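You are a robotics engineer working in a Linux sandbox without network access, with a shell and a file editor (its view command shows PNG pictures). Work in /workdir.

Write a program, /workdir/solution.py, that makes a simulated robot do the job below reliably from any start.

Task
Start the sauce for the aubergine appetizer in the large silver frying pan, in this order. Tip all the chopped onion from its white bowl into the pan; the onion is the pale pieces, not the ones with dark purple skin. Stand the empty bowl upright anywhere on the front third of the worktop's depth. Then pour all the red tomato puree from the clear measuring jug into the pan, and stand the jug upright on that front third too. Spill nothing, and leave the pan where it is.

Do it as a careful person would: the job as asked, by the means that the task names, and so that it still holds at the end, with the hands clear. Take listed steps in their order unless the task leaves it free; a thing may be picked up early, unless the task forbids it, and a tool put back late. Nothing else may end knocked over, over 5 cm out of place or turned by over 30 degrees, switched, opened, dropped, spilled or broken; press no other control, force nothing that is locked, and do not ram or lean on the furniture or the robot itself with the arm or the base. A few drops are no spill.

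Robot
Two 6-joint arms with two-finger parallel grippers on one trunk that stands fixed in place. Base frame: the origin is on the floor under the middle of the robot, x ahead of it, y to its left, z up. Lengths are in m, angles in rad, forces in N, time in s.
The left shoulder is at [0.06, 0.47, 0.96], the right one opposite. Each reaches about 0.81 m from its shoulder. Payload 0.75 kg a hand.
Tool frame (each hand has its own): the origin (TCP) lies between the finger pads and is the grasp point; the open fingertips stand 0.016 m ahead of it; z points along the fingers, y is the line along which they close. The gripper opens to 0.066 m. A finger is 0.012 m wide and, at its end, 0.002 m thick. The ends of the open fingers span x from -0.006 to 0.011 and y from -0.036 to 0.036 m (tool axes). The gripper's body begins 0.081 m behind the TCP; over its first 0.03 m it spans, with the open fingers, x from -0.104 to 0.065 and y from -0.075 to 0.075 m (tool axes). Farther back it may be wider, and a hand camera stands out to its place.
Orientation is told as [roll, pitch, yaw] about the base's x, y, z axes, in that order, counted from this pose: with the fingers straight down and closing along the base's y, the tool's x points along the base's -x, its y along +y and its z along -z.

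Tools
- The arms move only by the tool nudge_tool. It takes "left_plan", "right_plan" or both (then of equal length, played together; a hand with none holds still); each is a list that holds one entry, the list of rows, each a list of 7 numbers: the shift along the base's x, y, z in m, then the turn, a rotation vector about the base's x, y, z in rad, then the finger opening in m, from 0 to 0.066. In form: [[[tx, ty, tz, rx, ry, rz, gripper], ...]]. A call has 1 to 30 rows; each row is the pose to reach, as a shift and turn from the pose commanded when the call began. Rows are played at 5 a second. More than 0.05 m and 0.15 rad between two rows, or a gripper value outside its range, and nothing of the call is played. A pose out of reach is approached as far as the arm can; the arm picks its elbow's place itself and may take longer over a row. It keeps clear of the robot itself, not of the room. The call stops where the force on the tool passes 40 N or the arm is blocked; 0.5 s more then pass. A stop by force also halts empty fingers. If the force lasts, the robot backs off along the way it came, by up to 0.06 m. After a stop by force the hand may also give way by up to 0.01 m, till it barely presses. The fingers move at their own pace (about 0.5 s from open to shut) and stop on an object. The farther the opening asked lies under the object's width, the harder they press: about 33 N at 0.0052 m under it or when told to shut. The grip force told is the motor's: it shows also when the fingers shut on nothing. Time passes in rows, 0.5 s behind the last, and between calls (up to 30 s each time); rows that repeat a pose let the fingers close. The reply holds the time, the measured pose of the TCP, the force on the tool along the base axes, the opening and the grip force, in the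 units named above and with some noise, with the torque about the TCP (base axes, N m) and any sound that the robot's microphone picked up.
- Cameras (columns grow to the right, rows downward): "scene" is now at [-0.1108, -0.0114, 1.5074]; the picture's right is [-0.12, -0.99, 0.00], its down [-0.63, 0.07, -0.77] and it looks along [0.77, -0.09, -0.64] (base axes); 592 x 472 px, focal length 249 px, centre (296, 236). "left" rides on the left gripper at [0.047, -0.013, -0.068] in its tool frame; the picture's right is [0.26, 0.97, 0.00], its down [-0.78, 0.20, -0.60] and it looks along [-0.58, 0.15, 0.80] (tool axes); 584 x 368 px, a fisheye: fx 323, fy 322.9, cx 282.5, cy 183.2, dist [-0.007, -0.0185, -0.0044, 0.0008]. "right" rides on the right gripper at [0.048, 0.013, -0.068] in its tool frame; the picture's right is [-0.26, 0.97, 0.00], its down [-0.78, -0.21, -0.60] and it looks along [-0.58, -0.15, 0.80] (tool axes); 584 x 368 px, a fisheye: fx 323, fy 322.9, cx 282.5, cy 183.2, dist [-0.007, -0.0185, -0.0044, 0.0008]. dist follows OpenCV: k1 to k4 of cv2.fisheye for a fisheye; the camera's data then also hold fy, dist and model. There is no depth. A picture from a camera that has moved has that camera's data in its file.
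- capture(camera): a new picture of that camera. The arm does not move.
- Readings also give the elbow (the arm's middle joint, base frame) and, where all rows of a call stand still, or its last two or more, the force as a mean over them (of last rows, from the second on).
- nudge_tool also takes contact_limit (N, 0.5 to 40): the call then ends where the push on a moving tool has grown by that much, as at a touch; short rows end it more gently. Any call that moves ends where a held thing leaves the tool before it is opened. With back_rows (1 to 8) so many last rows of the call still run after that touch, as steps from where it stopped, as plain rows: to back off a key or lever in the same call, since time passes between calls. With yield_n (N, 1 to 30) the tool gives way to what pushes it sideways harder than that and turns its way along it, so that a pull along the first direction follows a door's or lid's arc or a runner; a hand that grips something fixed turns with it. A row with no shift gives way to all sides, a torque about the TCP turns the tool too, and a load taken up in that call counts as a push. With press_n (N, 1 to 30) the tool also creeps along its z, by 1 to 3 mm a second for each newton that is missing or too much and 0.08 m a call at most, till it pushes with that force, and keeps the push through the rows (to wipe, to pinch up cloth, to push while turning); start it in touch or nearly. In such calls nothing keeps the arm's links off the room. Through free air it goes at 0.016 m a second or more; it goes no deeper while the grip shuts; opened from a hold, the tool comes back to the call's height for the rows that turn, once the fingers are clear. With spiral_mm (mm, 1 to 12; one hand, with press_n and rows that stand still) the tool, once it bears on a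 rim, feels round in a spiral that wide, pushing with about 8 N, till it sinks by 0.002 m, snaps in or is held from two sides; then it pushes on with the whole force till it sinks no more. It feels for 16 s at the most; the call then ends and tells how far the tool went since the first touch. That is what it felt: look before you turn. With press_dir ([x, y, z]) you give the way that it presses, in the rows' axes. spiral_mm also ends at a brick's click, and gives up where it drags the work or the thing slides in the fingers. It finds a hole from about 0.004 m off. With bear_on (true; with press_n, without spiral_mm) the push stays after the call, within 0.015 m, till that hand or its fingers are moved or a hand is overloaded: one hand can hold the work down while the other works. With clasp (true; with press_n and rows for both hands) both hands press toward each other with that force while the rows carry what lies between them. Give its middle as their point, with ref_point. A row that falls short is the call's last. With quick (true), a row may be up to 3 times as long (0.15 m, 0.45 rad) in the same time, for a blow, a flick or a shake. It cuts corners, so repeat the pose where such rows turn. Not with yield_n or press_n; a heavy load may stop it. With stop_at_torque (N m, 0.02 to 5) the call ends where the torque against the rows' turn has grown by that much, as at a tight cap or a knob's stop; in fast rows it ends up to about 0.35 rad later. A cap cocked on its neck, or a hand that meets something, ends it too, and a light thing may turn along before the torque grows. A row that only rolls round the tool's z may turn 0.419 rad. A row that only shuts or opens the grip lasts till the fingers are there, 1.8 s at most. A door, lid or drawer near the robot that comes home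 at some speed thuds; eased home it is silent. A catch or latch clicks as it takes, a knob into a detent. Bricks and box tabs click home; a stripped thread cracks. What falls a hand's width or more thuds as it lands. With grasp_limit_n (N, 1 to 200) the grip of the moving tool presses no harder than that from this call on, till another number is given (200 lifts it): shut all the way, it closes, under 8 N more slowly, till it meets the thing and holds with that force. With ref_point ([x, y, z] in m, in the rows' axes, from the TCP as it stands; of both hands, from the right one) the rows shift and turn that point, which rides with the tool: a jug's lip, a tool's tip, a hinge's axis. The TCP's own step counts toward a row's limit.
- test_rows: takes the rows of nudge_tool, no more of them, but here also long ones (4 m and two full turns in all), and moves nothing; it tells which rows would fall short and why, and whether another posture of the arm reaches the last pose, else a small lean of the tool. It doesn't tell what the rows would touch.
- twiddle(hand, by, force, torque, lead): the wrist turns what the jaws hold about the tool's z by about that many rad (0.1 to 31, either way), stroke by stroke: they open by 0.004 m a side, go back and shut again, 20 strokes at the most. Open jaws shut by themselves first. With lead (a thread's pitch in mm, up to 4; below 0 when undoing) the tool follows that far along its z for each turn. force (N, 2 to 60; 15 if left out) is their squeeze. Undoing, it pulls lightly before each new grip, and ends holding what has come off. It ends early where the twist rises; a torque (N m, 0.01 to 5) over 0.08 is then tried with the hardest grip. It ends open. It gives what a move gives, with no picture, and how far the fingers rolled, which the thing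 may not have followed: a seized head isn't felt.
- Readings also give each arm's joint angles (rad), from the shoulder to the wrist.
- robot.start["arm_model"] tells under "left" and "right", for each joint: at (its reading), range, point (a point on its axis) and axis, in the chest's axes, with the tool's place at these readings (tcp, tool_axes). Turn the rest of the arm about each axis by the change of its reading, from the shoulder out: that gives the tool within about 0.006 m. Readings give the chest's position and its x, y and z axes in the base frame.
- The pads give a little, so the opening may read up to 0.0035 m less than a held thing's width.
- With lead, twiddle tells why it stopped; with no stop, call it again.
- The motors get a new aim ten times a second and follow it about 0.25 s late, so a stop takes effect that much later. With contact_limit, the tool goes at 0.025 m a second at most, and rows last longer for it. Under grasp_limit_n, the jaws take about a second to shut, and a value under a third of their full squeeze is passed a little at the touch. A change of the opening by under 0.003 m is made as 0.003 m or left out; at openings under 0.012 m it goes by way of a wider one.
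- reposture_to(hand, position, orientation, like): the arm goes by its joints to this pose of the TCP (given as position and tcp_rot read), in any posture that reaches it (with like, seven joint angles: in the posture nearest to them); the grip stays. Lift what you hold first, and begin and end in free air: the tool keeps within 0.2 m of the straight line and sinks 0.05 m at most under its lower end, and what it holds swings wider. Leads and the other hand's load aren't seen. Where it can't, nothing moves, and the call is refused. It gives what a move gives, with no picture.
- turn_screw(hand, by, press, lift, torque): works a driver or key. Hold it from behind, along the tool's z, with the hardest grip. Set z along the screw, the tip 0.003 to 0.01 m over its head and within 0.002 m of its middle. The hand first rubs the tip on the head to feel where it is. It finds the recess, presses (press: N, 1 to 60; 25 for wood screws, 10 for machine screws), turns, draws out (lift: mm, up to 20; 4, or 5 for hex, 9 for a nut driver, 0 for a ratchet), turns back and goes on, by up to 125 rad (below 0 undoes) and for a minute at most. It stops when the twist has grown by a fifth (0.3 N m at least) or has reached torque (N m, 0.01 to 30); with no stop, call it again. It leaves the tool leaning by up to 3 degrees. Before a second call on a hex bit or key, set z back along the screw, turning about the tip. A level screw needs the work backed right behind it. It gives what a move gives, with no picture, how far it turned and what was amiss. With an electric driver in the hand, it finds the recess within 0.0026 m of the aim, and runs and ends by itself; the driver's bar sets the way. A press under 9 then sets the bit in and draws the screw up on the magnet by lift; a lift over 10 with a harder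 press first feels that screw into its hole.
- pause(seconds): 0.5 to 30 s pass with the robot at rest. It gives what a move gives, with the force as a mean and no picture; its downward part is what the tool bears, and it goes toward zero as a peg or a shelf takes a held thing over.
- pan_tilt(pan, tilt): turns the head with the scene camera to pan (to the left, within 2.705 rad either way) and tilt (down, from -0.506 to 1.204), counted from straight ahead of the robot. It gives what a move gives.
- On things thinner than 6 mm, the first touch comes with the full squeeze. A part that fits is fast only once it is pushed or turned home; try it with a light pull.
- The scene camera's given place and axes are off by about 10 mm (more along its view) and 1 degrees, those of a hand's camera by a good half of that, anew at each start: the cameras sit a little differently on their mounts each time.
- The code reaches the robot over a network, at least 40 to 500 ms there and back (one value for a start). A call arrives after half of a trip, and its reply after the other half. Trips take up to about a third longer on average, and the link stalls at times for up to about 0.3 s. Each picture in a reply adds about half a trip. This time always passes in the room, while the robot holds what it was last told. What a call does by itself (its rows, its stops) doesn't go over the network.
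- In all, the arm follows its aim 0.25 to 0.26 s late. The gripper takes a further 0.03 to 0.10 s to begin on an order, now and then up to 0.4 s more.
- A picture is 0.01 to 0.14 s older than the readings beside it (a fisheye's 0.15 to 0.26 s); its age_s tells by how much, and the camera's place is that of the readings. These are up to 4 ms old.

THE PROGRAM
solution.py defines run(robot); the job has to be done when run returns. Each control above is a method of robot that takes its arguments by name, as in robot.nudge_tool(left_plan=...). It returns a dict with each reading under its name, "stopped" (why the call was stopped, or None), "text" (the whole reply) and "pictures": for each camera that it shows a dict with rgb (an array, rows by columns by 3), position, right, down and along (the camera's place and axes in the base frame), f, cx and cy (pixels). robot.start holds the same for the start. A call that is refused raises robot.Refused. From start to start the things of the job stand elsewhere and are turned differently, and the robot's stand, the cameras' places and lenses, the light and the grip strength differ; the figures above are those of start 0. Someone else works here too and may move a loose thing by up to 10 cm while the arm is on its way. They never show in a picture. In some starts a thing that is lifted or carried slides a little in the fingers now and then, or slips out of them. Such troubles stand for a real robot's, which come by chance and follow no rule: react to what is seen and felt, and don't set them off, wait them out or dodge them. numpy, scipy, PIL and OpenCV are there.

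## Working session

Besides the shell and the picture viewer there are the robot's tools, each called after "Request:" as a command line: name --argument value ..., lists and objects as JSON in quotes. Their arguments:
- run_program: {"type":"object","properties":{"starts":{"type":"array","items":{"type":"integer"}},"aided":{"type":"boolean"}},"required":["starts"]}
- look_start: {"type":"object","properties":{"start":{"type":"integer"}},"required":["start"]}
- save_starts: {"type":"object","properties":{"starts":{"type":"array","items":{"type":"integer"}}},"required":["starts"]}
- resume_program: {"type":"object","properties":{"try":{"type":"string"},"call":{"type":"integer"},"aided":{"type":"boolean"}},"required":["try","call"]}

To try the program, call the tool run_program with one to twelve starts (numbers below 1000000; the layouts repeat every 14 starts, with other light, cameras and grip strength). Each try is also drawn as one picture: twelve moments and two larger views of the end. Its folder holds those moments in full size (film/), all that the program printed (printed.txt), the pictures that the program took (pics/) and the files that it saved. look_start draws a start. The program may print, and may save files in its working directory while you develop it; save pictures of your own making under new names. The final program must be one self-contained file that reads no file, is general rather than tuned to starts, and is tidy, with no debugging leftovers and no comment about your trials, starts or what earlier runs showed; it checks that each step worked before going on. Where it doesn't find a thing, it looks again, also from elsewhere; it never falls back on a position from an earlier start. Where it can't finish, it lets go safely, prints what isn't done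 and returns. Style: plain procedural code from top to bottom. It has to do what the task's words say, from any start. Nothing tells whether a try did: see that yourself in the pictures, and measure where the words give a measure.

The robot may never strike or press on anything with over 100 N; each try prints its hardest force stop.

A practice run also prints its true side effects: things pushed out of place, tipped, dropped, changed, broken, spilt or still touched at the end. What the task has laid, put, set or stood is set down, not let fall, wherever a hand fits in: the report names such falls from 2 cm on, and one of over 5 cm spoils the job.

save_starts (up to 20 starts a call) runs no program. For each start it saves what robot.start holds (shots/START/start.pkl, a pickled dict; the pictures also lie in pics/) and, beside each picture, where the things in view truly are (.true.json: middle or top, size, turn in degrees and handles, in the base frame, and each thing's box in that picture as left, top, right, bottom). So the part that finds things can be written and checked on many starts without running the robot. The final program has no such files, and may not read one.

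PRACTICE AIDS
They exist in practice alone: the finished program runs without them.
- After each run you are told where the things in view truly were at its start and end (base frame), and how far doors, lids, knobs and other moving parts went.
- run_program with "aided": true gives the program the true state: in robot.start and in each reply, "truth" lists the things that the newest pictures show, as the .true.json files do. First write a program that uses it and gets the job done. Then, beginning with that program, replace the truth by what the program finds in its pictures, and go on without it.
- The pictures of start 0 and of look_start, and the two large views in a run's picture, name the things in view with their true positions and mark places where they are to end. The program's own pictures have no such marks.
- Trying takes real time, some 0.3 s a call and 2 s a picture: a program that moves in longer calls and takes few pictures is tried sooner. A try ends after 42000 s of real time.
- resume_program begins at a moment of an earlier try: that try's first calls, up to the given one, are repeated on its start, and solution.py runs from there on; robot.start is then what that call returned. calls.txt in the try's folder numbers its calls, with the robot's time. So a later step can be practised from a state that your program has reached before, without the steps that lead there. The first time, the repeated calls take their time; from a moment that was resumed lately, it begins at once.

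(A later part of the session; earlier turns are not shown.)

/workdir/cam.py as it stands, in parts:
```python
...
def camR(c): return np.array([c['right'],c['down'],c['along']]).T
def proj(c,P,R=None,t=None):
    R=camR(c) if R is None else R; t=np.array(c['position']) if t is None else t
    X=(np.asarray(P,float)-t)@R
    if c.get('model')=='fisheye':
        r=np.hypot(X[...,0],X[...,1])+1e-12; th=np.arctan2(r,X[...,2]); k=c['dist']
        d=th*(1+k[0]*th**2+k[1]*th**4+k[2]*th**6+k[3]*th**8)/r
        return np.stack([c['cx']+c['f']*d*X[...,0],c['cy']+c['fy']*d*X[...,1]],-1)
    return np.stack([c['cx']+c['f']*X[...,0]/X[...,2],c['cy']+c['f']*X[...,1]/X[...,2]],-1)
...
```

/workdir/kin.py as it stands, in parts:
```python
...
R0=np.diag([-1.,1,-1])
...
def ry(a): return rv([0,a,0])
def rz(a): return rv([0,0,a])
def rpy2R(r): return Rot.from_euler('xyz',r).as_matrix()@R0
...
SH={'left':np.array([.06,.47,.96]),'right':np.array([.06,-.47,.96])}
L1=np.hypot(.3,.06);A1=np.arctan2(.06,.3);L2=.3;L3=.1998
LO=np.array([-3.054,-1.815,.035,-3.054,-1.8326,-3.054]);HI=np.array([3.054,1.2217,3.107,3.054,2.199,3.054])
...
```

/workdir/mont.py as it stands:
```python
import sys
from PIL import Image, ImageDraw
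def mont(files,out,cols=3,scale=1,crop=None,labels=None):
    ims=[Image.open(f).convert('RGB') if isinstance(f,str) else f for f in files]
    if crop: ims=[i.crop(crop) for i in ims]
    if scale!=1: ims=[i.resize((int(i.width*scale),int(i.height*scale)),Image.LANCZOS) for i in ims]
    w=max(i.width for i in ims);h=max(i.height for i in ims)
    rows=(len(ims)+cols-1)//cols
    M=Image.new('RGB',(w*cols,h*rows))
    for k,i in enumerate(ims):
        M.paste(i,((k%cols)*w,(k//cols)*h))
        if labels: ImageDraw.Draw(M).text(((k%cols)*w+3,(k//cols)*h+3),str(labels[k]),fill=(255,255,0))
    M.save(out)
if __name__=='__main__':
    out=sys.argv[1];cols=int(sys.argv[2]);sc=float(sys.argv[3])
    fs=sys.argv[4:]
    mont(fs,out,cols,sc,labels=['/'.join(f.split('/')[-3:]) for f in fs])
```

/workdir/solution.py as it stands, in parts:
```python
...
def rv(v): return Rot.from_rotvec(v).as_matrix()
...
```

```bash
cd /workdir; cat > ortho.py <<'E'
from cam import *
import json
from PIL import Image
def load(p):
    c=json.load(open(p.replace('.png','.json'))); c['rgb']=np.array(Image.open(p).convert('RGB')); return c
def ortho(c,cen,z,half=.11,n=550):
    s=np.linspace(half,-half,n); X,Y=np.meshgrid(s+cen[0],s+cen[1],indexing='ij')
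    u=proj(c,np.stack([X,Y,np.full_like(X,z)],-1)).astype(np.float32)
    im=cv2.remap(c['rgb'],u[...,0],u[...,1],cv2.INTER_CUBIC)
    cv2.drawMarker(im,(n//2,n//2),(255,0,255),cv2.MARKER_CROSS,20)
    return im
E
python3 -c "
from ortho import *
from mont import mont
ims=[]
for k in ['005','009','012','016']:
    im=ortho(load(f'runs/003_start2/pics/{k}_left.png'),[.459,.237],.929,n=440); cv2.circle(im,(220,220),148,(255,255,0),1); ims.append(Image.fromarray(im))
for k in ['006','010','013','017']:
    im=ortho(load(f'runs/003_start2/pics/{k}_right.png'),[.515,-.332],.98,n=440); cv2.rectangle(im,(220-143,120),(220+143,320),(255,255,0),1); ims.append(Image.fromarray(im))
mont(ims,'v/a.png',4)
"
```

```text
(no output)
```

View /workdir/v/a.png

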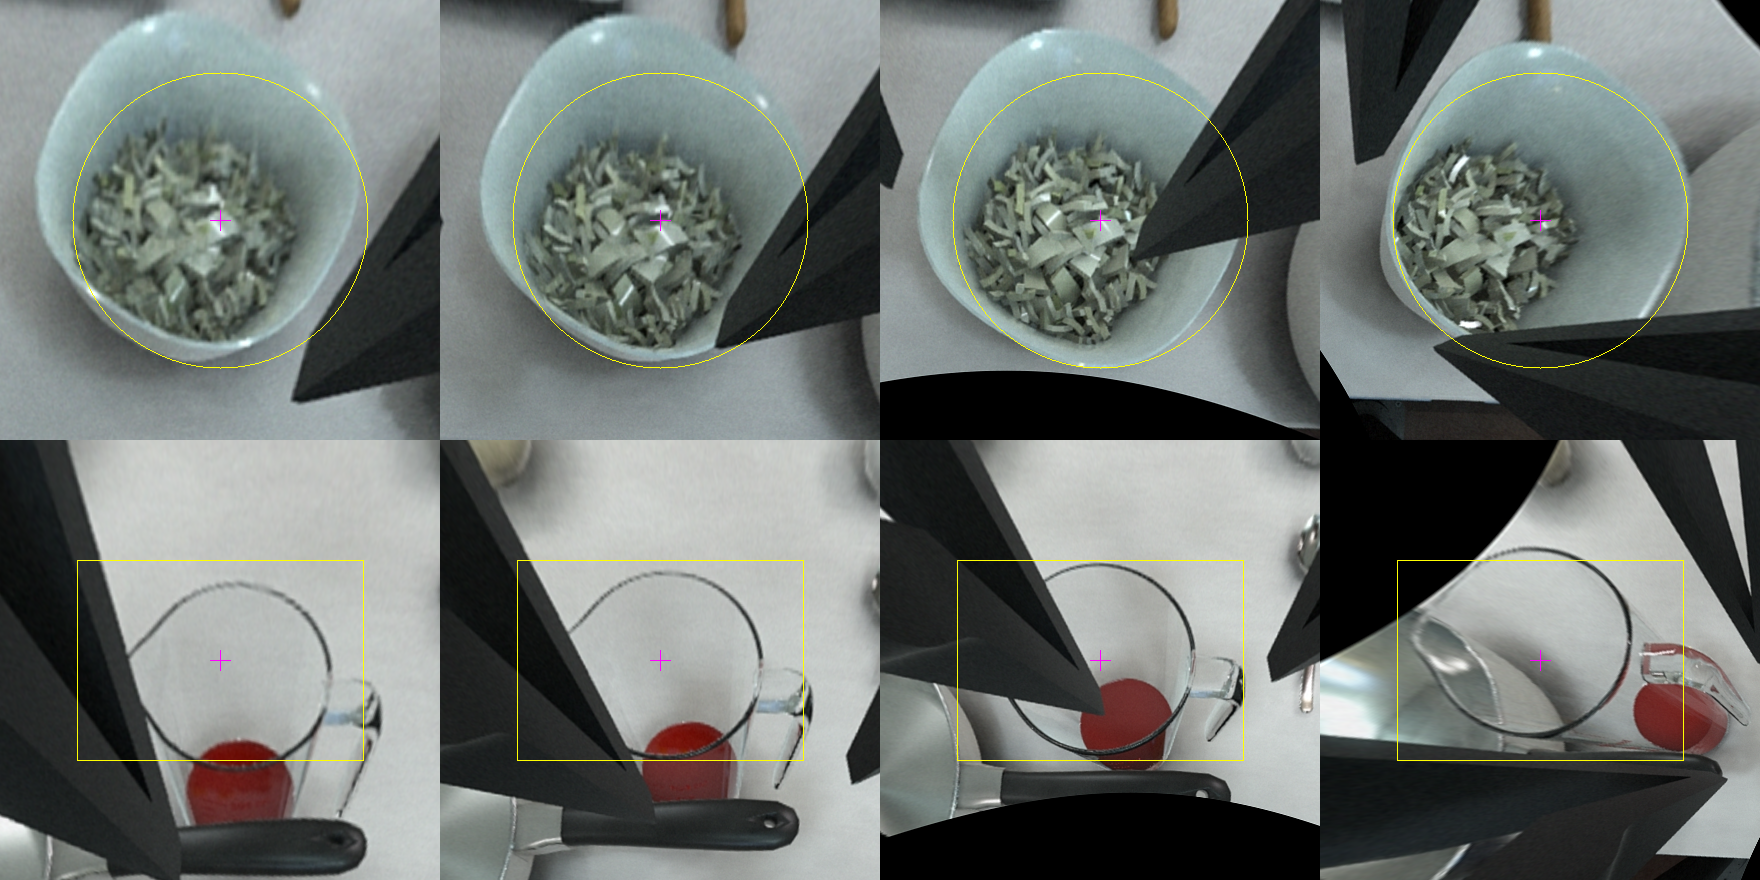

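```bash
cd /workdir; python3 -c "
from ortho import *
from mont import mont
ims=[]
fs=[f'runs/003_start2/pics/{k}_left.png' for k in ['009','019']]+[f'shots/{s}/pics/000_left.png' for s in (1,5,10,13)]
for f in fs:
    a=cv2.GaussianBlur(load(f)['rgb'].astype(np.float32),(0,0),1.0)
    l=np.log(a+6); ch=l[...,1]-l[...,0]
    ims+= [Image.open(f),Image.fromarray(np.clip(128+(ch-np.median(ch))*900,0,255).astype(np.uint8)).convert('RGB')]
mont(ims,'v/a.png',4,.75)
"
```

```text
(no output)
```

View /workdir/v/a.png

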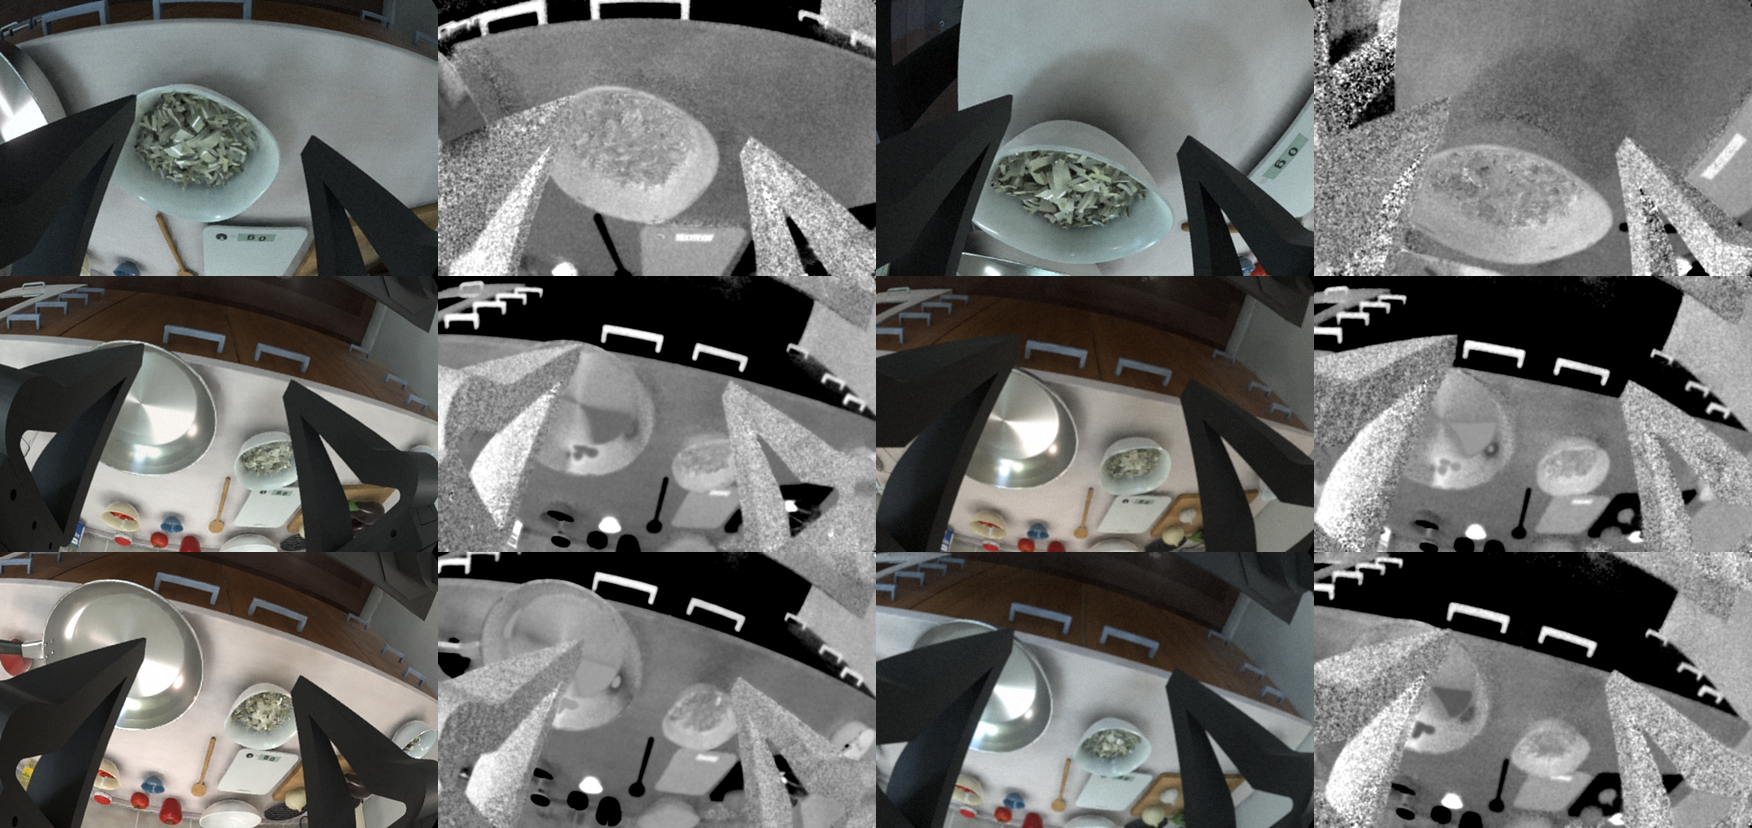

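```bash
cd /workdir; cat > fitshape.py <<'E'
from ortho import *
from scipy.optimize import least_squares
from scipy.ndimage import map_coordinates, gaussian_filter1d
from mont import mont
import sys
def prep(c):
    a=cv2.GaussianBlur(c['rgb'].astype(np.float32),(0,0),0.9); l=np.log(a+6)
    c['ch']=l[...,1]-l[...,0]; c['lum']=np.log(a.mean(2)+6)
    g=cv2.GaussianBlur(a.mean(2),(0,0),1.5); dark=(g<0.4*np.percentile(g,75)).astype(np.uint8)
    dark=cv2.morphologyEx(dark,cv2.MORPH_OPEN,np.ones((11,11)))
    c['bad']=cv2.dilate(dark,np.ones((11,11)))
    return c
def search(c,u,kind,rng,inside):
    t=np.gradient(u,axis=0); t/=np.linalg.norm(t,axis=1,keepdims=True)+1e-9; n=np.c_[t[:,1],-t[:,0]]
    if ((u-u.mean(0))*n).sum()<0: n=-n
    s=np.arange(-rng-4,rng+4.01,.5)
    P=u[:,None,None]+n[:,None,None]*s[None,:,None,None]+t[:,None,None]*np.arange(-2,3)[None,None,:,None]
    S=lambda im:map_coordinates(im,[P[...,1],P[...,0]],order=1,mode='nearest').mean(2)
    if kind=='ch': r=-gaussian_filter1d(S(c['ch']),2,axis=1,order=1)
    else: r=gaussian_filter1d(S(c['lum']),2.5,axis=1,order=2)
    bad=(S(c['bad'].astype(float))>0)|(P[:,:,2,0]<2)|(P[:,:,2,0]>581)|(P[:,:,2,1]<2)|(P[:,:,2,1]>365)
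    r[bad]=0; r[:,:8]=0; r[:,-8:]=0
    k=r.argmax(1); i=np.arange(len(u)); ok=(r[i,k]>(.004 if kind=='ch' else .002))&~bad[:,len(s)//2]
    return u+n*s[k][:,None],n,ok
def cpose(c,e,tcp): 
    Q=rv(e[:3]); return Q@camR(c), tcp+Q@(np.array(c['position'])-tcp)+e[3:]
def tcp_of(c,hand):
    s=1 if hand=='right' else -1
    Ct=np.array([[-.26*s,.97,0],[-.78,-.21*s,-.6],[-.58,-.15*s,.8]]).T
    return np.array(c['position'])-camR(c)@Ct.T@np.array([.048,.013*s,-.068])
def multi(cs,hand,curve,s0,kind,E=None,rngs=(35,25,15,8,5,3,3),extra=None):
    n=len(cs); E=np.zeros((n,6)) if E is None else E; x=np.r_[E.ravel(),s0]; tc=[tcp_of(c,hand) for c in cs]
    for it,rng in enumerate(rngs):
        obs=[search(c,proj(c,curve(x[6*n:]),*cpose(c,x[6*i:6*i+6],tc[i])),kind,rng,None) for i,c in enumerate(cs)]
        def res(x):
            o=[]
            for i,c in enumerate(cs):
                q,nn,ok=obs[i]; d=((proj(c,curve(x[6*n:]),*cpose(c,x[6*i:6*i+6],tc[i]))-q)*nn).sum(1)[ok]/max(.7,rng/5)
                o+=[np.sign(d)*np.sqrt(np.log1p(d*d)),x[6*i:6*i+3]/.05,x[6*i+3:6*i+6]/.006]
            if extra: o.append(extra(x,tc))
            return np.concatenate(o+[(x[6*n:]-s0)/(.0002 if it<2 else .01)])
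        x=least_squares(res,x,x_scale=.01,max_nfev=30).x
    ims=[]
    for i,c in enumerate(cs):
        im=c['rgb'].copy(); u=proj(c,curve(x[6*n:]),*cpose(c,x[6*i:6*i+6],tc[i])); q,nn,ok=obs[i]
        for p,k in zip(u,ok): cv2.circle(im,(int(round(p[0])),int(round(p[1]))),1,(255,0,255) if k else (0,0,255),-1)
        print(np.degrees(x[6*i:6*i+3]).round(1),(x[6*i+3:6*i+6]*1000).round(1),ok.sum(),np.median(np.abs(((u-q)*nn).sum(1)[ok])).round(2)); ims.append(Image.fromarray(im))
    print('shape',x[6*n:].round(4))
    return x,ims
if __name__=='__main__':
    th=np.linspace(0,2*np.pi,120,endpoint=False)
    def bowl(s):
        r=.074+s[0]*(1-np.cos(4*th))/2+s[1]*(1-np.cos(8*th))/2; z=.928-s[2]*(1+np.cos(4*th))/2; a=th+np.radians(153)+s[3]*10
        return np.c_[.459+r*np.cos(a),.237+r*np.sin(a),z]
    cs=[prep(load(f'runs/003_start2/pics/{k}_left.png')) for k in ['005','009','012','016','019','023']]
    x,ims=multi(cs,'left',bowl,np.array([.007,0,0,0]),'ch')
    th=np.linspace(-np.pi,np.pi,120,endpoint=False)
    def jug(s):
        w=np.exp(-np.abs(th/(s[2]*10))**(s[4]*100)); r=s[0]+s[1]*w; z=.979-s[3]*w; a=th+np.pi/2
        return np.c_[.515+r*np.cos(a),-.332+.0715-s[0]-s[1]-.001+r*np.sin(a),z]
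    cs=[prep(load(f'runs/003_start2/pics/{k}_right.png')) for k in ['006','010','013','017','020']]
    x,im2=multi(cs,'right',jug,np.array([.0485,.013,.04,0,.02]),'ridge')
    mont(ims+im2[:3],'v/a.png',3)
E
python3 fitshape.py
```

```text
[-3.2  1.4 -1.2] [ -1.3  -0.3 -12.6] 117 0.05
[-3.6  1.7 -1.7] [ -1.3   0.  -10.6] 93 0.44
[-3.2  0.8 -0.8] [ -1.9  -4.4 -11.8] 100 0.45
[-3.7  0.3  0.6] [ -2.6  -2.  -11.7] 89 0.33
[-4.  -0.   0.3] [ -0.2  -0.8 -11.6] 87 0.44
[-3.8 -0.2  0.8] [  0.1  -0.4 -10.3] 76 0.27
shape [ 0.0052  0.0001  0.     -0.0052]
[ 0.4 -0.5  2.2] [5.3 4.3 1.2] 76 0.02
[-0.6 -0.5  1.6] [0.6 4.5 1.2] 67 0.02
[-0.   1.1  2. ] [1.2 1.4 1.3] 69 0.17
[-1.2 -1.9  1.8] [-7.3 -2.1 -0. ] 108 0.45
[ 1.4 -2.6  2.9] [-5.6 -3.6 -5.9] 61 0.36
shape [0.0478 0.0198 0.0309 0.0072 0.0193]
```

View /workdir/v/a.png

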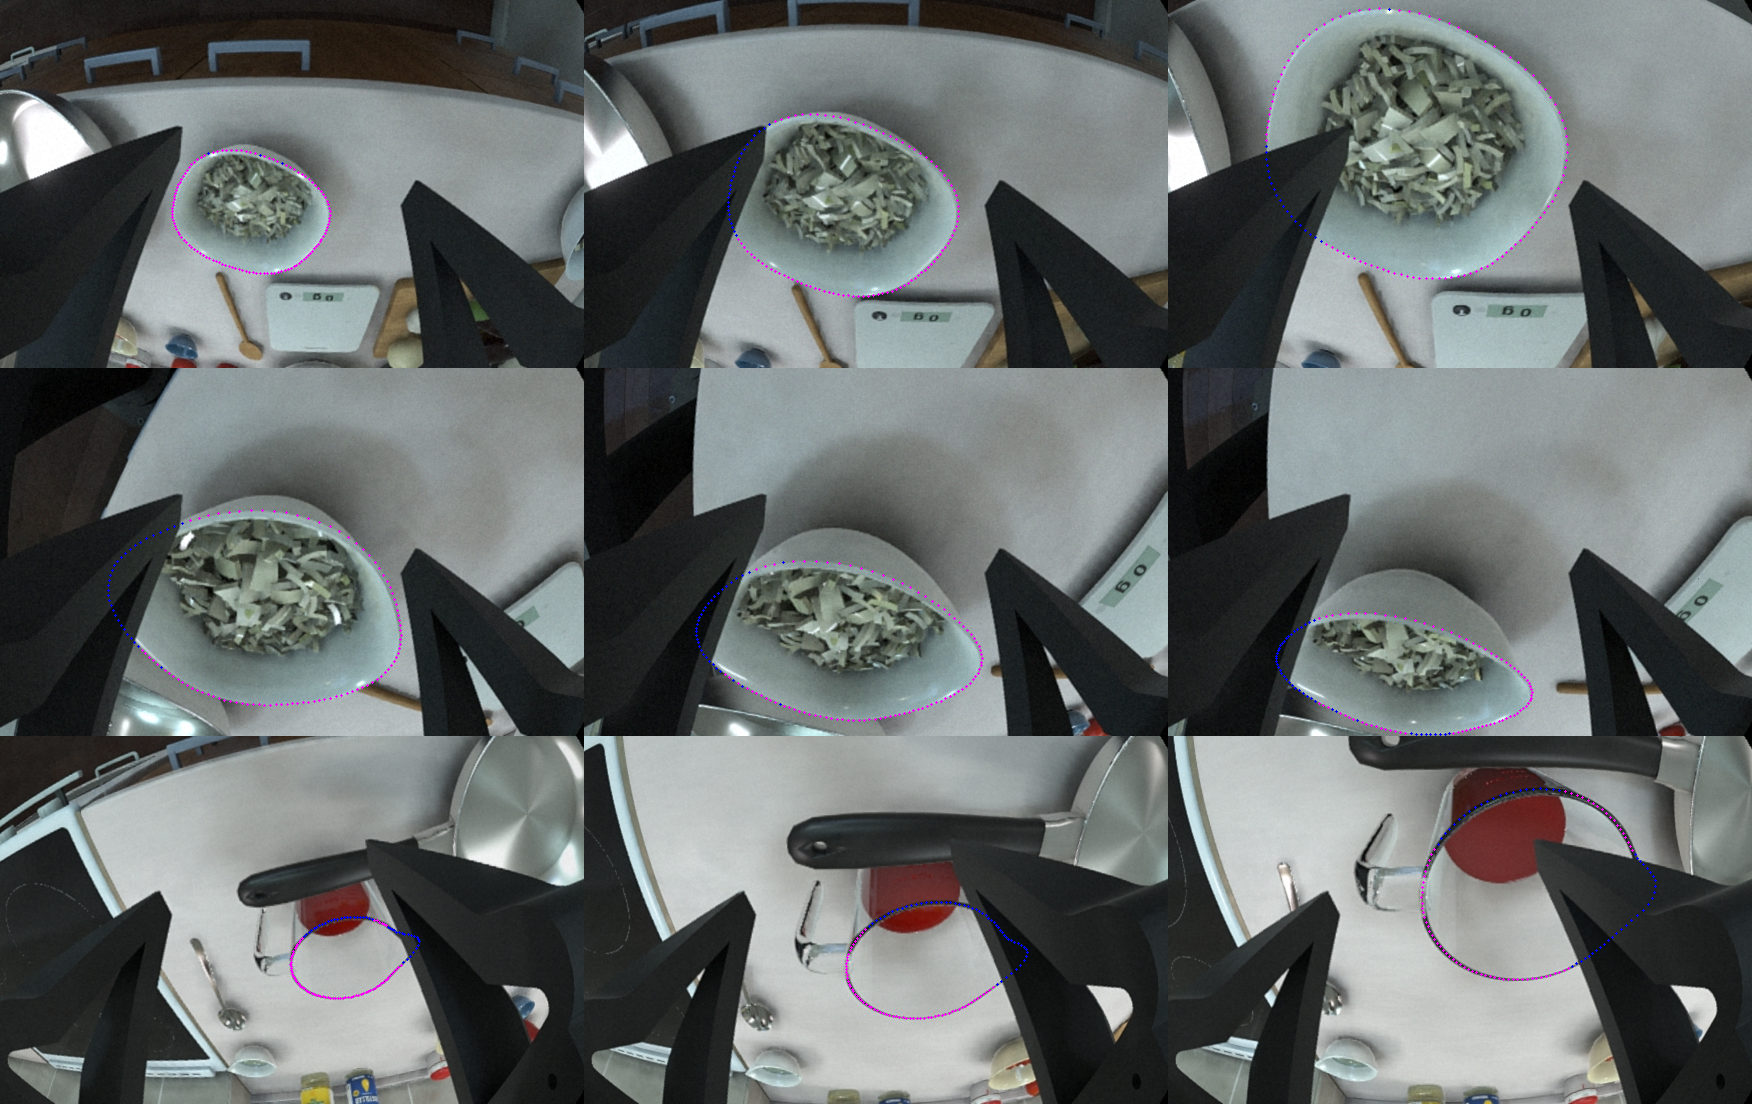

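```bash
cd /workdir; cat > t1.py <<'E'
from fitshape import *
def slab(c,e,hand,org,ax,w=(-.1,.1),h=(.85,1.0),s=4000):
    a=np.arange(w[0],w[1],1/s); z=np.arange(h[1],h[0],-1/s); A,Z=np.meshgrid(a,z)
    P=np.stack([org[0]+A*ax[0],org[1]+A*ax[1],Z],-1)
    u=proj(c,P,*cpose(c,e,tcp_of(c,hand))).astype(np.float32)
    im=cv2.remap(c['rgb'],u[...,0],u[...,1],cv2.INTER_CUBIC)
    for x in np.arange(w[0],w[1],.01):
        for zz in np.arange(h[0],h[1],.01): cv2.circle(im,(int(round((x-w[0])*s)),int(round((h[1]-zz)*s))),2 if abs(x)<1e-6 or abs(zz-.86)<1e-6 else 1,(255,0,255),-1)
    return Image.fromarray(im)
E=lambda a,b:np.r_[np.radians(a),np.array(b)/1000]
ims=[]
ims.append(slab(load('runs/003_start2/pics/006_right.png'),E([.4,-.5,2.2],[5.3,4.3,1.2]),'right',(.515,-.329),(0,-1)))
ims.append(slab(load('runs/003_start2/pics/010_right.png'),E([-.6,-.5,1.6],[.6,4.5,1.2]),'right',(.515,-.329),(0,-1)))
ims.append(slab(load('runs/003_start2/pics/020_right.png'),E([1.4,-2.6,2.9],[-5.6,-3.6,-5.9]),'right',(.515,-.40),(1,0)))
c=load('runs/003_start2/pics/023_left.png'); e=E([-3.8,-.2,.8],[.1,-.4,-10.3]); R,t=cpose(c,e,tcp_of(c,'left'))
im=cv2.resize(c['rgb'],None,fx=3,fy=3,interpolation=cv2.INTER_CUBIC); th=np.linspace(0,2*np.pi,200)
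for h,r in [(0.0,.032),(.01,.043),(.02,.052),(.03,.059),(.04,.065),(.05,.069),(.06,.072)]:
    rr=r*(1+.07*h/.069*(1-np.cos(4*th))/2); a=th+np.radians(150)
    for p in (proj(c,np.c_[.459+rr*np.cos(a),.237+rr*np.sin(a),.86+h+0*a],R,t)+.5)*3: cv2.circle(im,(int(p[0]),int(p[1])),1,(255,0,255),-1)
ims.append(Image.fromarray(im[500:1100,350:1150]))
mont(ims,'v/a.png',2)
E
python3 t1.py
```

```text
(no output)
```

View /workdir/v/a.png

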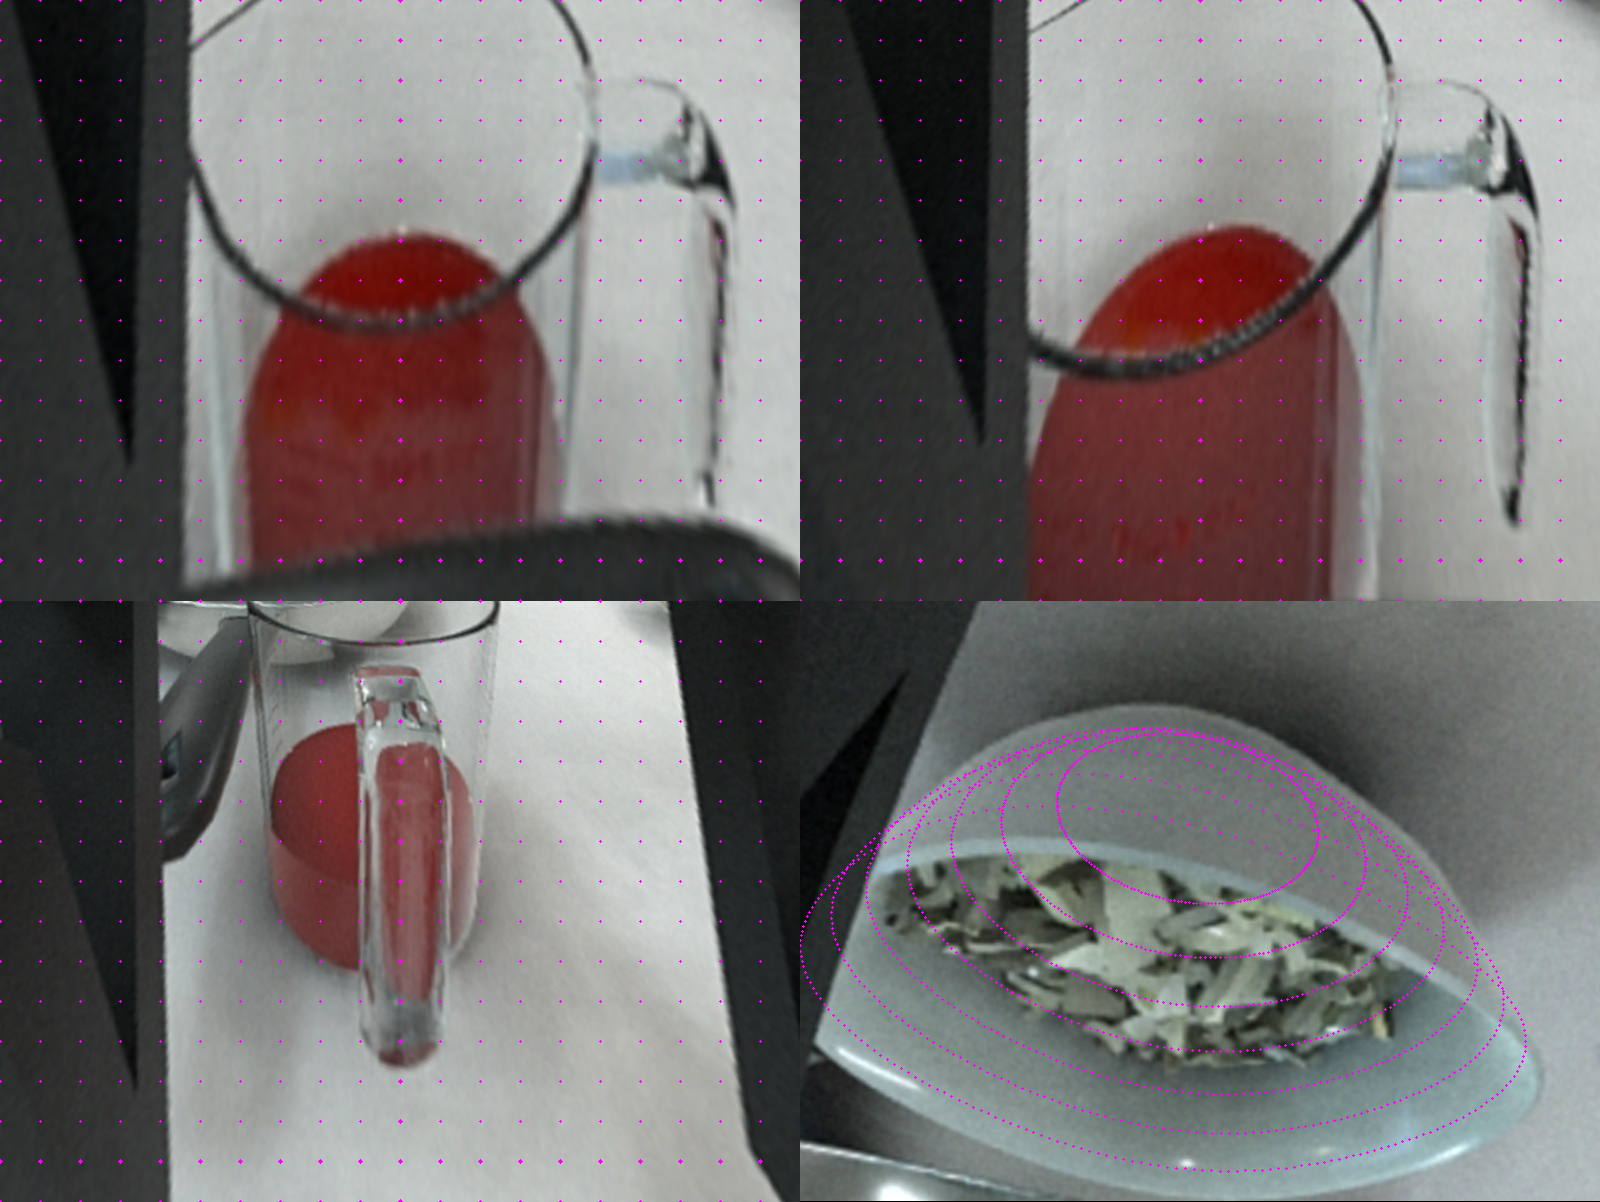

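```bash
cd /workdir; ls runs/003_start2/film; python3 -c "
from PIL import Image
print(Image.open('runs/003_start2/film.png').size)
import glob
for f in sorted(glob.glob('runs/003_start2/film/*'))[:1]: print(Image.open(f).size)"
```

```text
00_0s.png
01_5s.png
02_5s.png
03_11s.png
04_11s.png
05_17s.png
06_17s.png
07_22s.png
08_22s.png
09_23s.png
10_23s.png
11_23s.png
(1280, 1000)
(640, 400)
```

View /workdir/runs/003_start2/film.png

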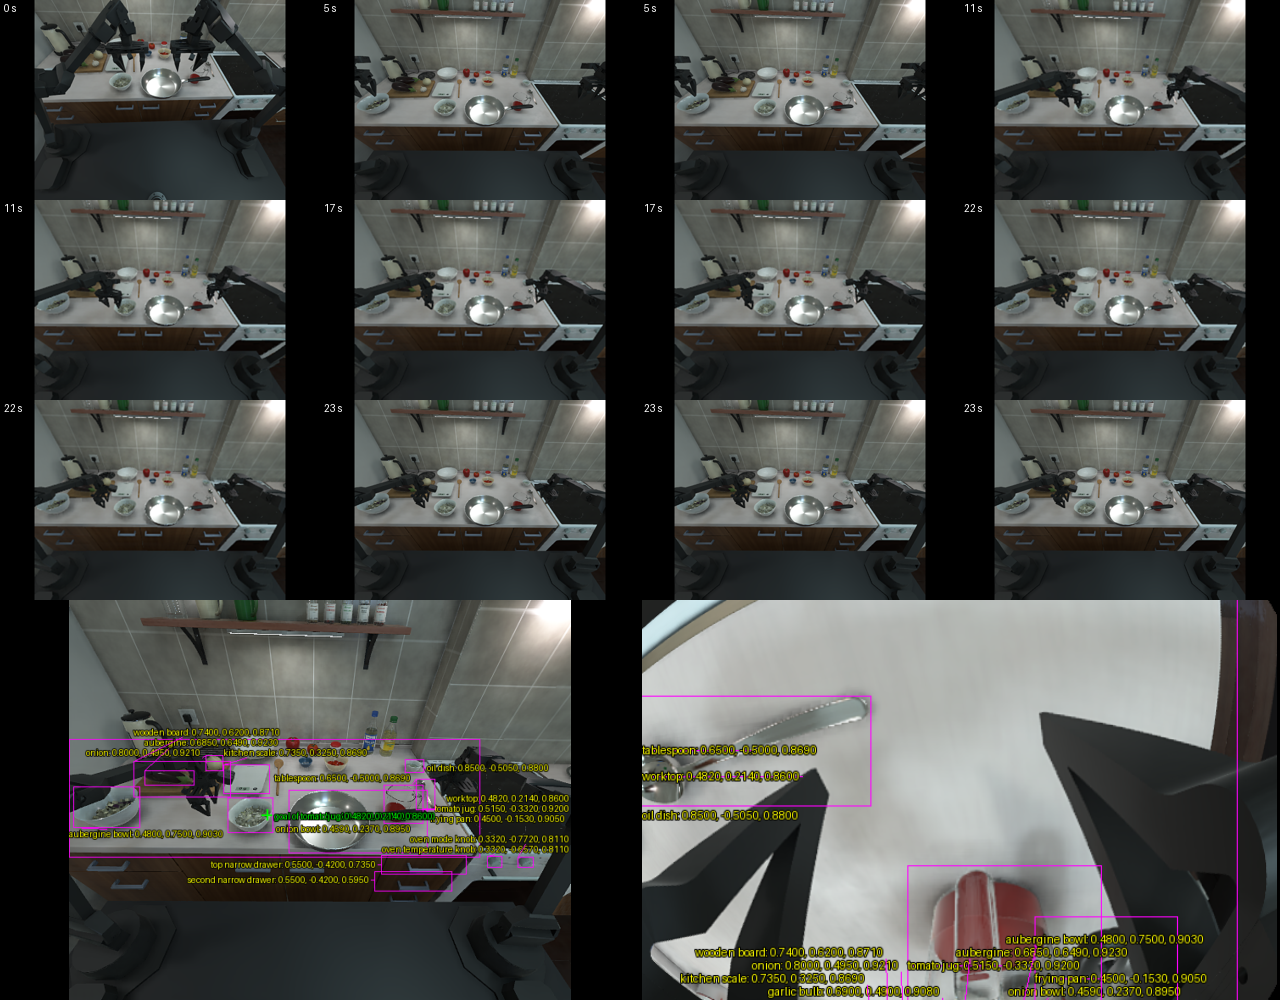

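```bash
cd /workdir; cat > plan0.py <<'E'
from kin import *
import itertools
def rzv(a): return Rot.from_rotvec(np.outer(a,[0,0,1])).as_matrix()
def ryv(a): return Rot.from_rotvec(np.outer(a,[0,1,0])).as_matrix()
def ikv(hand,P,R):
    s=1 if hand=='right' else -1
    w=P-L3*R[:,:,2]-SH[hand]; d0=np.linalg.norm(w,axis=1); d=np.minimum(d0,L1+L2-1e-4)
    yaw=np.arctan2(w[:,1],w[:,0]); a=np.arctan2(np.hypot(w[:,0],w[:,1]),w[:,2])
    u=a-np.arccos((L1**2+d*d-L2**2)/(2*L1*d)); f=a+np.arccos((L2**2+d*d-L1**2)/(2*L2*d))
    M=(rzv(yaw)@ryv(f)).transpose(0,2,1)@R
    b=np.arccos(np.clip(M[:,2,2],-1,1)); a4=np.unwrap(np.arctan2(M[:,1,2],M[:,0,2])); a6=np.unwrap(np.arctan2(M[:,2,1],-M[:,2,0]))
    return np.c_[s*yaw,u-A1,f-u+A1,s*a4,b,s*a6],d0
BODY=np.array([[x,y,z] for x in(-.104,-.05,0,.065) for y in(-.075,0,.075) for z in(-.081,-.111,-.14)]+[[x,y,-.21] for x in(-.04,.04) for y in(-.04,.04)])
def grasp_bowl(beta,sg,al=np.radians(16)):
    m=np.array([-np.cos(al),0,-np.sin(al)]); d=np.array([np.sin(al),0,-np.cos(al)]); t=np.array([0,1.,0])
    z=np.cos(beta)*d+np.sin(beta)*t; y=sg*m
    return np.array([-.072,0,.069])+.012*d, np.c_[np.cross(y,z),y,z]
def evalp(hand,g,G,o,yaw0,lip,pan,phi,back,side,zl,tmax=130,delta=0):
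    yaw1=phi-delta; k=np.linspace(0,1,8)
    ths=np.radians(np.linspace(0,tmax,14))
    L=np.r_[pan-back*np.array([np.cos(phi),np.sin(phi)])+side,0]
    Ro=rz(phi)@ryv(ths)@rz(-delta); lipz=np.interp(np.degrees(ths),[0,60,100,130],zl)
    Po=L+np.outer(lipz,[0,0,1])-Ro@(rz(delta)@lip)
    dy=(yaw1-yaw0+np.pi)%(2*np.pi)-np.pi
    o0=np.r_[o,.86]; o1=np.r_[o,Po[0,2]]
    Ro=np.concatenate([rz(yaw0)[None],rzv(yaw0+dy*k),Ro]); Po=np.r_[o0[None],o1+np.outer(k,Po[0]-o1),Po]
    P=Po+Ro@g; R=Ro@G
    q,d=ikv(hand,P,R)
    B=P[:,None]+BODY@R.transpose(0,2,1); rr=np.linalg.norm(B[...,:2]-pan,axis=2)
    cl=np.where(rr<.16,B[...,2]-.92,np.minimum(B[...,2]-.86,np.hypot(rr-.16,np.maximum(B[...,2]-.92,0)))).min()
    return dict(lim=np.minimum(q-LO,HI-q)[:,[0,1,3,4,5]].min(),sing=q[:,4].min(),reach=d.max(),cl=cl,dy=np.degrees(dy),q=q)
if __name__=='__main__':
    for pan,o in [((.55,-.05),(.618,.218)),((.45,0),(.489,.282))]:
        pan=np.array(pan); out=[]
        for psi,beta,sg,phi in itertools.product(range(-180,180,30),(-45,-30,-15,0,15,30,45),(1,-1),range(-180,180,20)):
            g,G=grasp_bowl(np.radians(beta),sg)
            toS=SH['left'][:2]-pan; toS/=np.linalg.norm(toS)
            e=evalp('left',g,G,o,np.radians(psi),np.array([.074,0,.069]),pan,np.radians(phi),.03,toS*.015,[1.03,.95,.945,.96])
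            if e['lim']>.15 and e['reach']<.595 and e['cl']>.015 and e['sing']>.2 and abs(e['dy'])<65: out.append((psi,beta,sg,phi,*[round(float(e[k]),3) for k in('lim','sing','reach','cl')]))
        print(pan,len(out)); out.sort(key=lambda x:x[6])
        for x in out[:28]: print(x)
E
time python3 plan0.py
```

```text
[ 0.55 -0.05] 0
[0.45 0.  ] 20
(-150, 45, 1, -140, 0.578, 0.619, 0.536, 0.026)
(-120, 45, 1, -140, 0.578, 0.552, 0.536, 0.026)
(0, -45, -1, 40, 0.586, 0.401, 0.539, 0.026)
(30, -45, -1, 40, 0.586, 0.259, 0.539, 0.026)
(60, -45, -1, 40, 0.586, 0.329, 0.539, 0.026)
(-30, -45, -1, 20, 0.29, 0.417, 0.571, 0.026)
(0, -45, -1, 20, 0.29, 0.395, 0.571, 0.026)
(30, -45, -1, 20, 0.29, 0.259, 0.571, 0.026)
(60, -45, -1, 20, 0.29, 0.329, 0.571, 0.026)
(-180, 45, 1, -140, 0.461, 0.619, 0.573, 0.026)
(-180, 45, 1, -120, 0.277, 0.525, 0.573, 0.026)
(-150, 45, 1, -120, 0.277, 0.525, 0.573, 0.026)
(-120, 45, 1, -120, 0.277, 0.525, 0.573, 0.026)
(-60, 45, 1, -120, 0.277, 0.407, 0.573, 0.026)
(-150, 30, 1, -140, 0.392, 1.055, 0.586, 0.027)
(-120, 30, 1, -140, 0.392, 0.769, 0.586, 0.027)
(-90, 30, 1, -140, 0.392, 0.417, 0.586, 0.027)
(0, -30, -1, 40, 0.402, 0.682, 0.589, 0.027)
(30, -30, -1, 40, 0.402, 0.374, 0.589, 0.027)
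(60, -30, -1, 40, 0.402, 0.604, 0.589, 0.027)
real	0m3.252s
user	0m3.126s
sys	0m0.130s
```

```bash
cd /workdir; cat > t2.py <<'E'
from plan0 import *
for pan,o in [((.55,-.05),(.618,.218))]:
    pan=np.array(pan); out=[]
    for psi,beta,phi,dl in itertools.product(range(-180,180,30),(-70,-60,-50,-40,-30,-15,0,15,30,40,50,60,70),range(-180,180,15),(-90,-60,-45,-30,0,30,45,60,90)):
      if abs((phi-dl-psi+180)%360-180)>50: continue
      for sg in (1,-1):
        g,G=grasp_bowl(np.radians(beta),sg)
        toS=SH['left'][:2]-pan; toS/=np.linalg.norm(toS)
        e=evalp('left',g,G,o,np.radians(psi),np.array([.074,0,.069]),pan,np.radians(phi),.02,toS*.025,[1.03,.95,.945,.96],delta=np.radians(dl))
        if e['lim']>.15 and e['reach']<.6 and e['cl']>.0 and e['sing']>.1: out.append((psi,beta,sg,phi,dl,*[round(float(e[k]),3) for k in('lim','sing','reach','cl')]))
    print(pan,len(out)); out.sort(key=lambda x:x[7])
    for x in out[:70]: print(x)
E
time python3 t2.py
```

```text
[ 0.55 -0.05] 73
(0, -70, -1, 30, 30, 0.321, 0.562, 0.512, 0.003)
(30, -70, -1, 30, 30, 0.321, 0.556, 0.512, 0.003)
(-120, 60, 1, -135, -30, 0.283, 0.206, 0.52, 0.002)
(-90, 60, 1, -135, -30, 0.283, 0.226, 0.52, 0.002)
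(-60, 60, 1, -135, -30, 0.283, 0.33, 0.52, 0.002)
(-60, 70, 1, -120, -30, 0.392, 0.643, 0.521, 0.003)
(0, -60, -1, 45, 30, 0.213, 0.307, 0.527, 0.002)
(30, -60, -1, 45, 30, 0.213, 0.268, 0.527, 0.002)
(60, -60, -1, 45, 30, 0.213, 0.168, 0.527, 0.002)
(0, -60, -1, 30, 30, 0.333, 0.513, 0.535, 0.002)
(30, -60, -1, 30, 30, 0.333, 0.461, 0.535, 0.002)
(-120, 70, 1, -135, 0, 0.519, 0.116, 0.541, 0.005)
(-120, 50, 1, -135, -30, 0.358, 0.498, 0.543, 0.004)
(-90, 50, 1, -135, -30, 0.358, 0.128, 0.543, 0.004)
(-90, 50, -1, -135, -30, 0.358, 0.128, 0.543, 0.008)
(-60, 50, 1, -135, -30, 0.358, 0.54, 0.543, 0.004)
(-60, 50, -1, -135, -30, 0.358, 0.54, 0.543, 0.008)
(-120, 60, 1, -120, -30, 0.296, 0.148, 0.545, 0.002)
(-90, 60, 1, -120, -30, 0.296, 0.226, 0.545, 0.002)
(-60, 60, 1, -120, -30, 0.296, 0.583, 0.545, 0.002)
(0, -50, 1, 45, 30, 0.358, 0.512, 0.551, 0.008)
(0, -50, -1, 45, 30, 0.389, 0.512, 0.551, 0.005)
(30, -50, 1, 45, 30, 0.358, 0.336, 0.551, 0.008)
(30, -50, -1, 45, 30, 0.389, 0.336, 0.551, 0.005)
(60, -50, -1, 45, 30, 0.389, 0.299, 0.551, 0.005)
(0, -70, -1, 15, 30, 0.27, 0.917, 0.555, 0.003)
(30, -70, -1, 15, 30, 0.27, 0.585, 0.555, 0.003)
(60, -70, -1, 45, 0, 0.281, 0.106, 0.555, 0.005)
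(-150, 70, 1, -135, 0, 0.348, 0.116, 0.556, 0.005)
(0, -50, 1, 30, 30, 0.221, 0.602, 0.562, 0.004)
(0, -50, -1, 30, 30, 0.221, 0.602, 0.562, 0.004)
(30, -50, 1, 30, 30, 0.221, 0.336, 0.562, 0.004)
(30, -50, -1, 30, 30, 0.221, 0.336, 0.562, 0.004)
(-120, 60, 1, -135, 0, 0.415, 0.406, 0.565, 0.022)
(-90, 60, 1, -135, 0, 0.314, 0.14, 0.565, 0.022)
(-60, 70, 1, -105, -30, 0.222, 0.985, 0.566, 0.003)
(-120, 40, 1, -135, -30, 0.265, 0.724, 0.571, 0.007)
(-90, 40, 1, -135, -30, 0.265, 0.348, 0.571, 0.007)
(-90, 40, -1, -135, -30, 0.265, 0.348, 0.571, 0.007)
(-60, 40, 1, -135, -30, 0.265, 0.653, 0.571, 0.007)
(-60, 40, -1, -135, -30, 0.265, 0.653, 0.571, 0.007)
(-120, 50, 1, -120, -30, 0.165, 0.425, 0.574, 0.004)
(-90, 50, 1, -120, -30, 0.165, 0.128, 0.574, 0.004)
(-90, 50, -1, -120, -30, 0.165, 0.128, 0.574, 0.003)
(-60, 50, 1, -120, -30, 0.165, 0.64, 0.574, 0.004)
(-60, 50, -1, -120, -30, 0.165, 0.64, 0.574, 0.003)
(-150, 60, 1, -135, -30, 0.283, 0.239, 0.578, 0.002)
(-150, 60, 1, -135, 0, 0.332, 0.406, 0.578, 0.022)
(-30, -50, 1, 30, 30, 0.221, 0.602, 0.578, 0.004)
(-30, -50, -1, 30, 30, 0.221, 0.602, 0.578, 0.004)
(-30, -50, 1, 45, 30, 0.358, 0.512, 0.578, 0.008)
(-30, -50, -1, 45, 30, 0.389, 0.512, 0.578, 0.005)
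(0, -60, -1, 45, 0, 0.418, 0.209, 0.579, 0.022)
(30, -60, -1, 45, 0, 0.418, 0.134, 0.579, 0.022)
(60, -60, -1, 45, 0, 0.418, 0.246, 0.579, 0.022)
(-30, -40, 1, 45, 30, 0.247, 0.755, 0.58, 0.007)
(-30, -40, -1, 45, 30, 0.307, 0.755, 0.58, 0.007)
(0, -40, 1, 45, 30, 0.247, 0.736, 0.58, 0.007)
(0, -40, -1, 45, 30, 0.307, 0.736, 0.58, 0.007)
(30, -40, 1, 45, 30, 0.247, 0.393, 0.58, 0.007)
(30, -40, -1, 45, 30, 0.307, 0.393, 0.58, 0.007)
(60, -40, -1, 45, 30, 0.307, 0.536, 0.58, 0.007)
(-120, 50, 1, -150, -30, 0.195, 0.336, 0.584, 0.007)
(-90, 50, 1, -150, -30, 0.195, 0.128, 0.584, 0.007)
(-30, -60, -1, 30, 30, 0.303, 0.513, 0.585, 0.002)
(-30, -60, -1, 45, 30, 0.213, 0.307, 0.585, 0.002)
(-30, -70, -1, 15, 30, 0.188, 0.917, 0.591, 0.003)
(-30, -70, -1, 30, 30, 0.188, 0.562, 0.591, 0.003)
(-120, 50, 1, -135, 0, 0.273, 0.521, 0.593, 0.031)
(-90, 50, 1, -135, 0, 0.273, 0.128, 0.593, 0.031)
real	0m7.105s
user	0m7.242s
sys	0m0.039s
```

```bash
cd /workdir; cat > dev.py <<'E'
import numpy as np, pickle
from kin import *
def pose(r,h): return np.array(r[h+'_position']),rpy2R(r[h+'_tcp_rot'])
class D:
    def __init__(s,robot):
        s.robot=robot; s.log=[]; s.r=robot.start; s.cmd={h:pose(s.r,h) for h in SH}; s.grip={h:.066 if s.r[h+'_grip_width']>.06 else (0. if s.r[h+'_finger_force']>5 else s.r[h+'_grip_width']) for h in SH}; s.T={}; s.upd(s.r)
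    def upd(s,r):
        for t in r.get('truth',[]): s.T[t['name']]=t
    def path(s,h,poses,grip=None,dp=.03,da=.1,hold=1,**kw):
        if grip is not None: s.grip[h]=grip
        pts=[]; p0,R0_=s.cmd[h]
        for p,R in poses:
            w=Rot.from_matrix(R@R0_.T).as_rotvec(); n=int(np.ceil(max(1,np.linalg.norm(p-p0)/dp,np.linalg.norm(w)/da)-1e-9))
            pts+=[(p0+(p-p0)*k/n,rv(w*k/n)@R0_) for k in range(1,n+1)]; p0,R0_=np.array(p),R
        pts+=[pts[-1]]*hold
        while pts:
            ch,pts=pts[:30],pts[30:]; c,C=s.cmd[h]
            rows=[[*map(float,p-c),*map(float,Rot.from_matrix(R@C.T).as_rotvec()),s.grip[h]] for p,R in ch]
            r=s.robot.nudge_tool(**{h+'_plan':[rows]},**kw); s.cmd[h]=ch[-1]; s.r=r; s.log.append(r); s.upd(r)
            p,R=pose(r,h)
            print('t%.1f'%r['clock'],h,p.round(3),'err',((p-s.cmd[h][0])*1000).round(),np.degrees(Rot.from_matrix(R@s.cmd[h][1].T).as_rotvec()).round(1),'F',r[h+'_contact_force'],'q',np.round(np.delete(r[h+'_joint angles'],2),2),'w',r[h+'_grip_width'],r[h+'_finger_force'],r['stopped'] or '',*[l for l in r['text'].split('\n') if 'sound' in l or 'short' in l or 'hear' in l])
            if r['stopped']: s.cmd[h]=(p,R); break
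        return r
    def go(s,h,p,R,**kw): return s.path(h,[(np.array(p,float),R)],**kw)
    def cap(s,c):
        r=s.robot.capture(camera=c); s.upd(r); r['last']={k:v for k,v in s.r.items() if k!='pictures'}; s.log.append(r); return r['pictures'][c]
    def save(s): pickle.dump(s.log,open('log.pkl','wb'))
E
cat > solution.py <<'E'
import sys; sys.path.insert(0,'/workdir')
from dev import *
def run(robot):
    d=D(robot)
    d.go('left',[.36,.25,1.12],rz(-1.57)@ry(-.7)@R0)
    d.go('right',[.36,-.0,1.09],R0)
    d.cap('left')
    d.go('right',[.36,-.0,1.09],rz(1.57)@R0,grip=.03)
    d.cap('left'); d.cap('right')
    d.go('right',[.36,-.0,1.09],rz(0)@R0,grip=0.0,hold=4)
    d.cap('left');d.cap('right')
    d.go('right',[.36,.03,1.11],rz(1.57)@ry(-1.1)@R0,grip=.066,hold=4)
    d.cap('left'); d.cap('scene')
    d.save()
E
```

```text
(no output)
```

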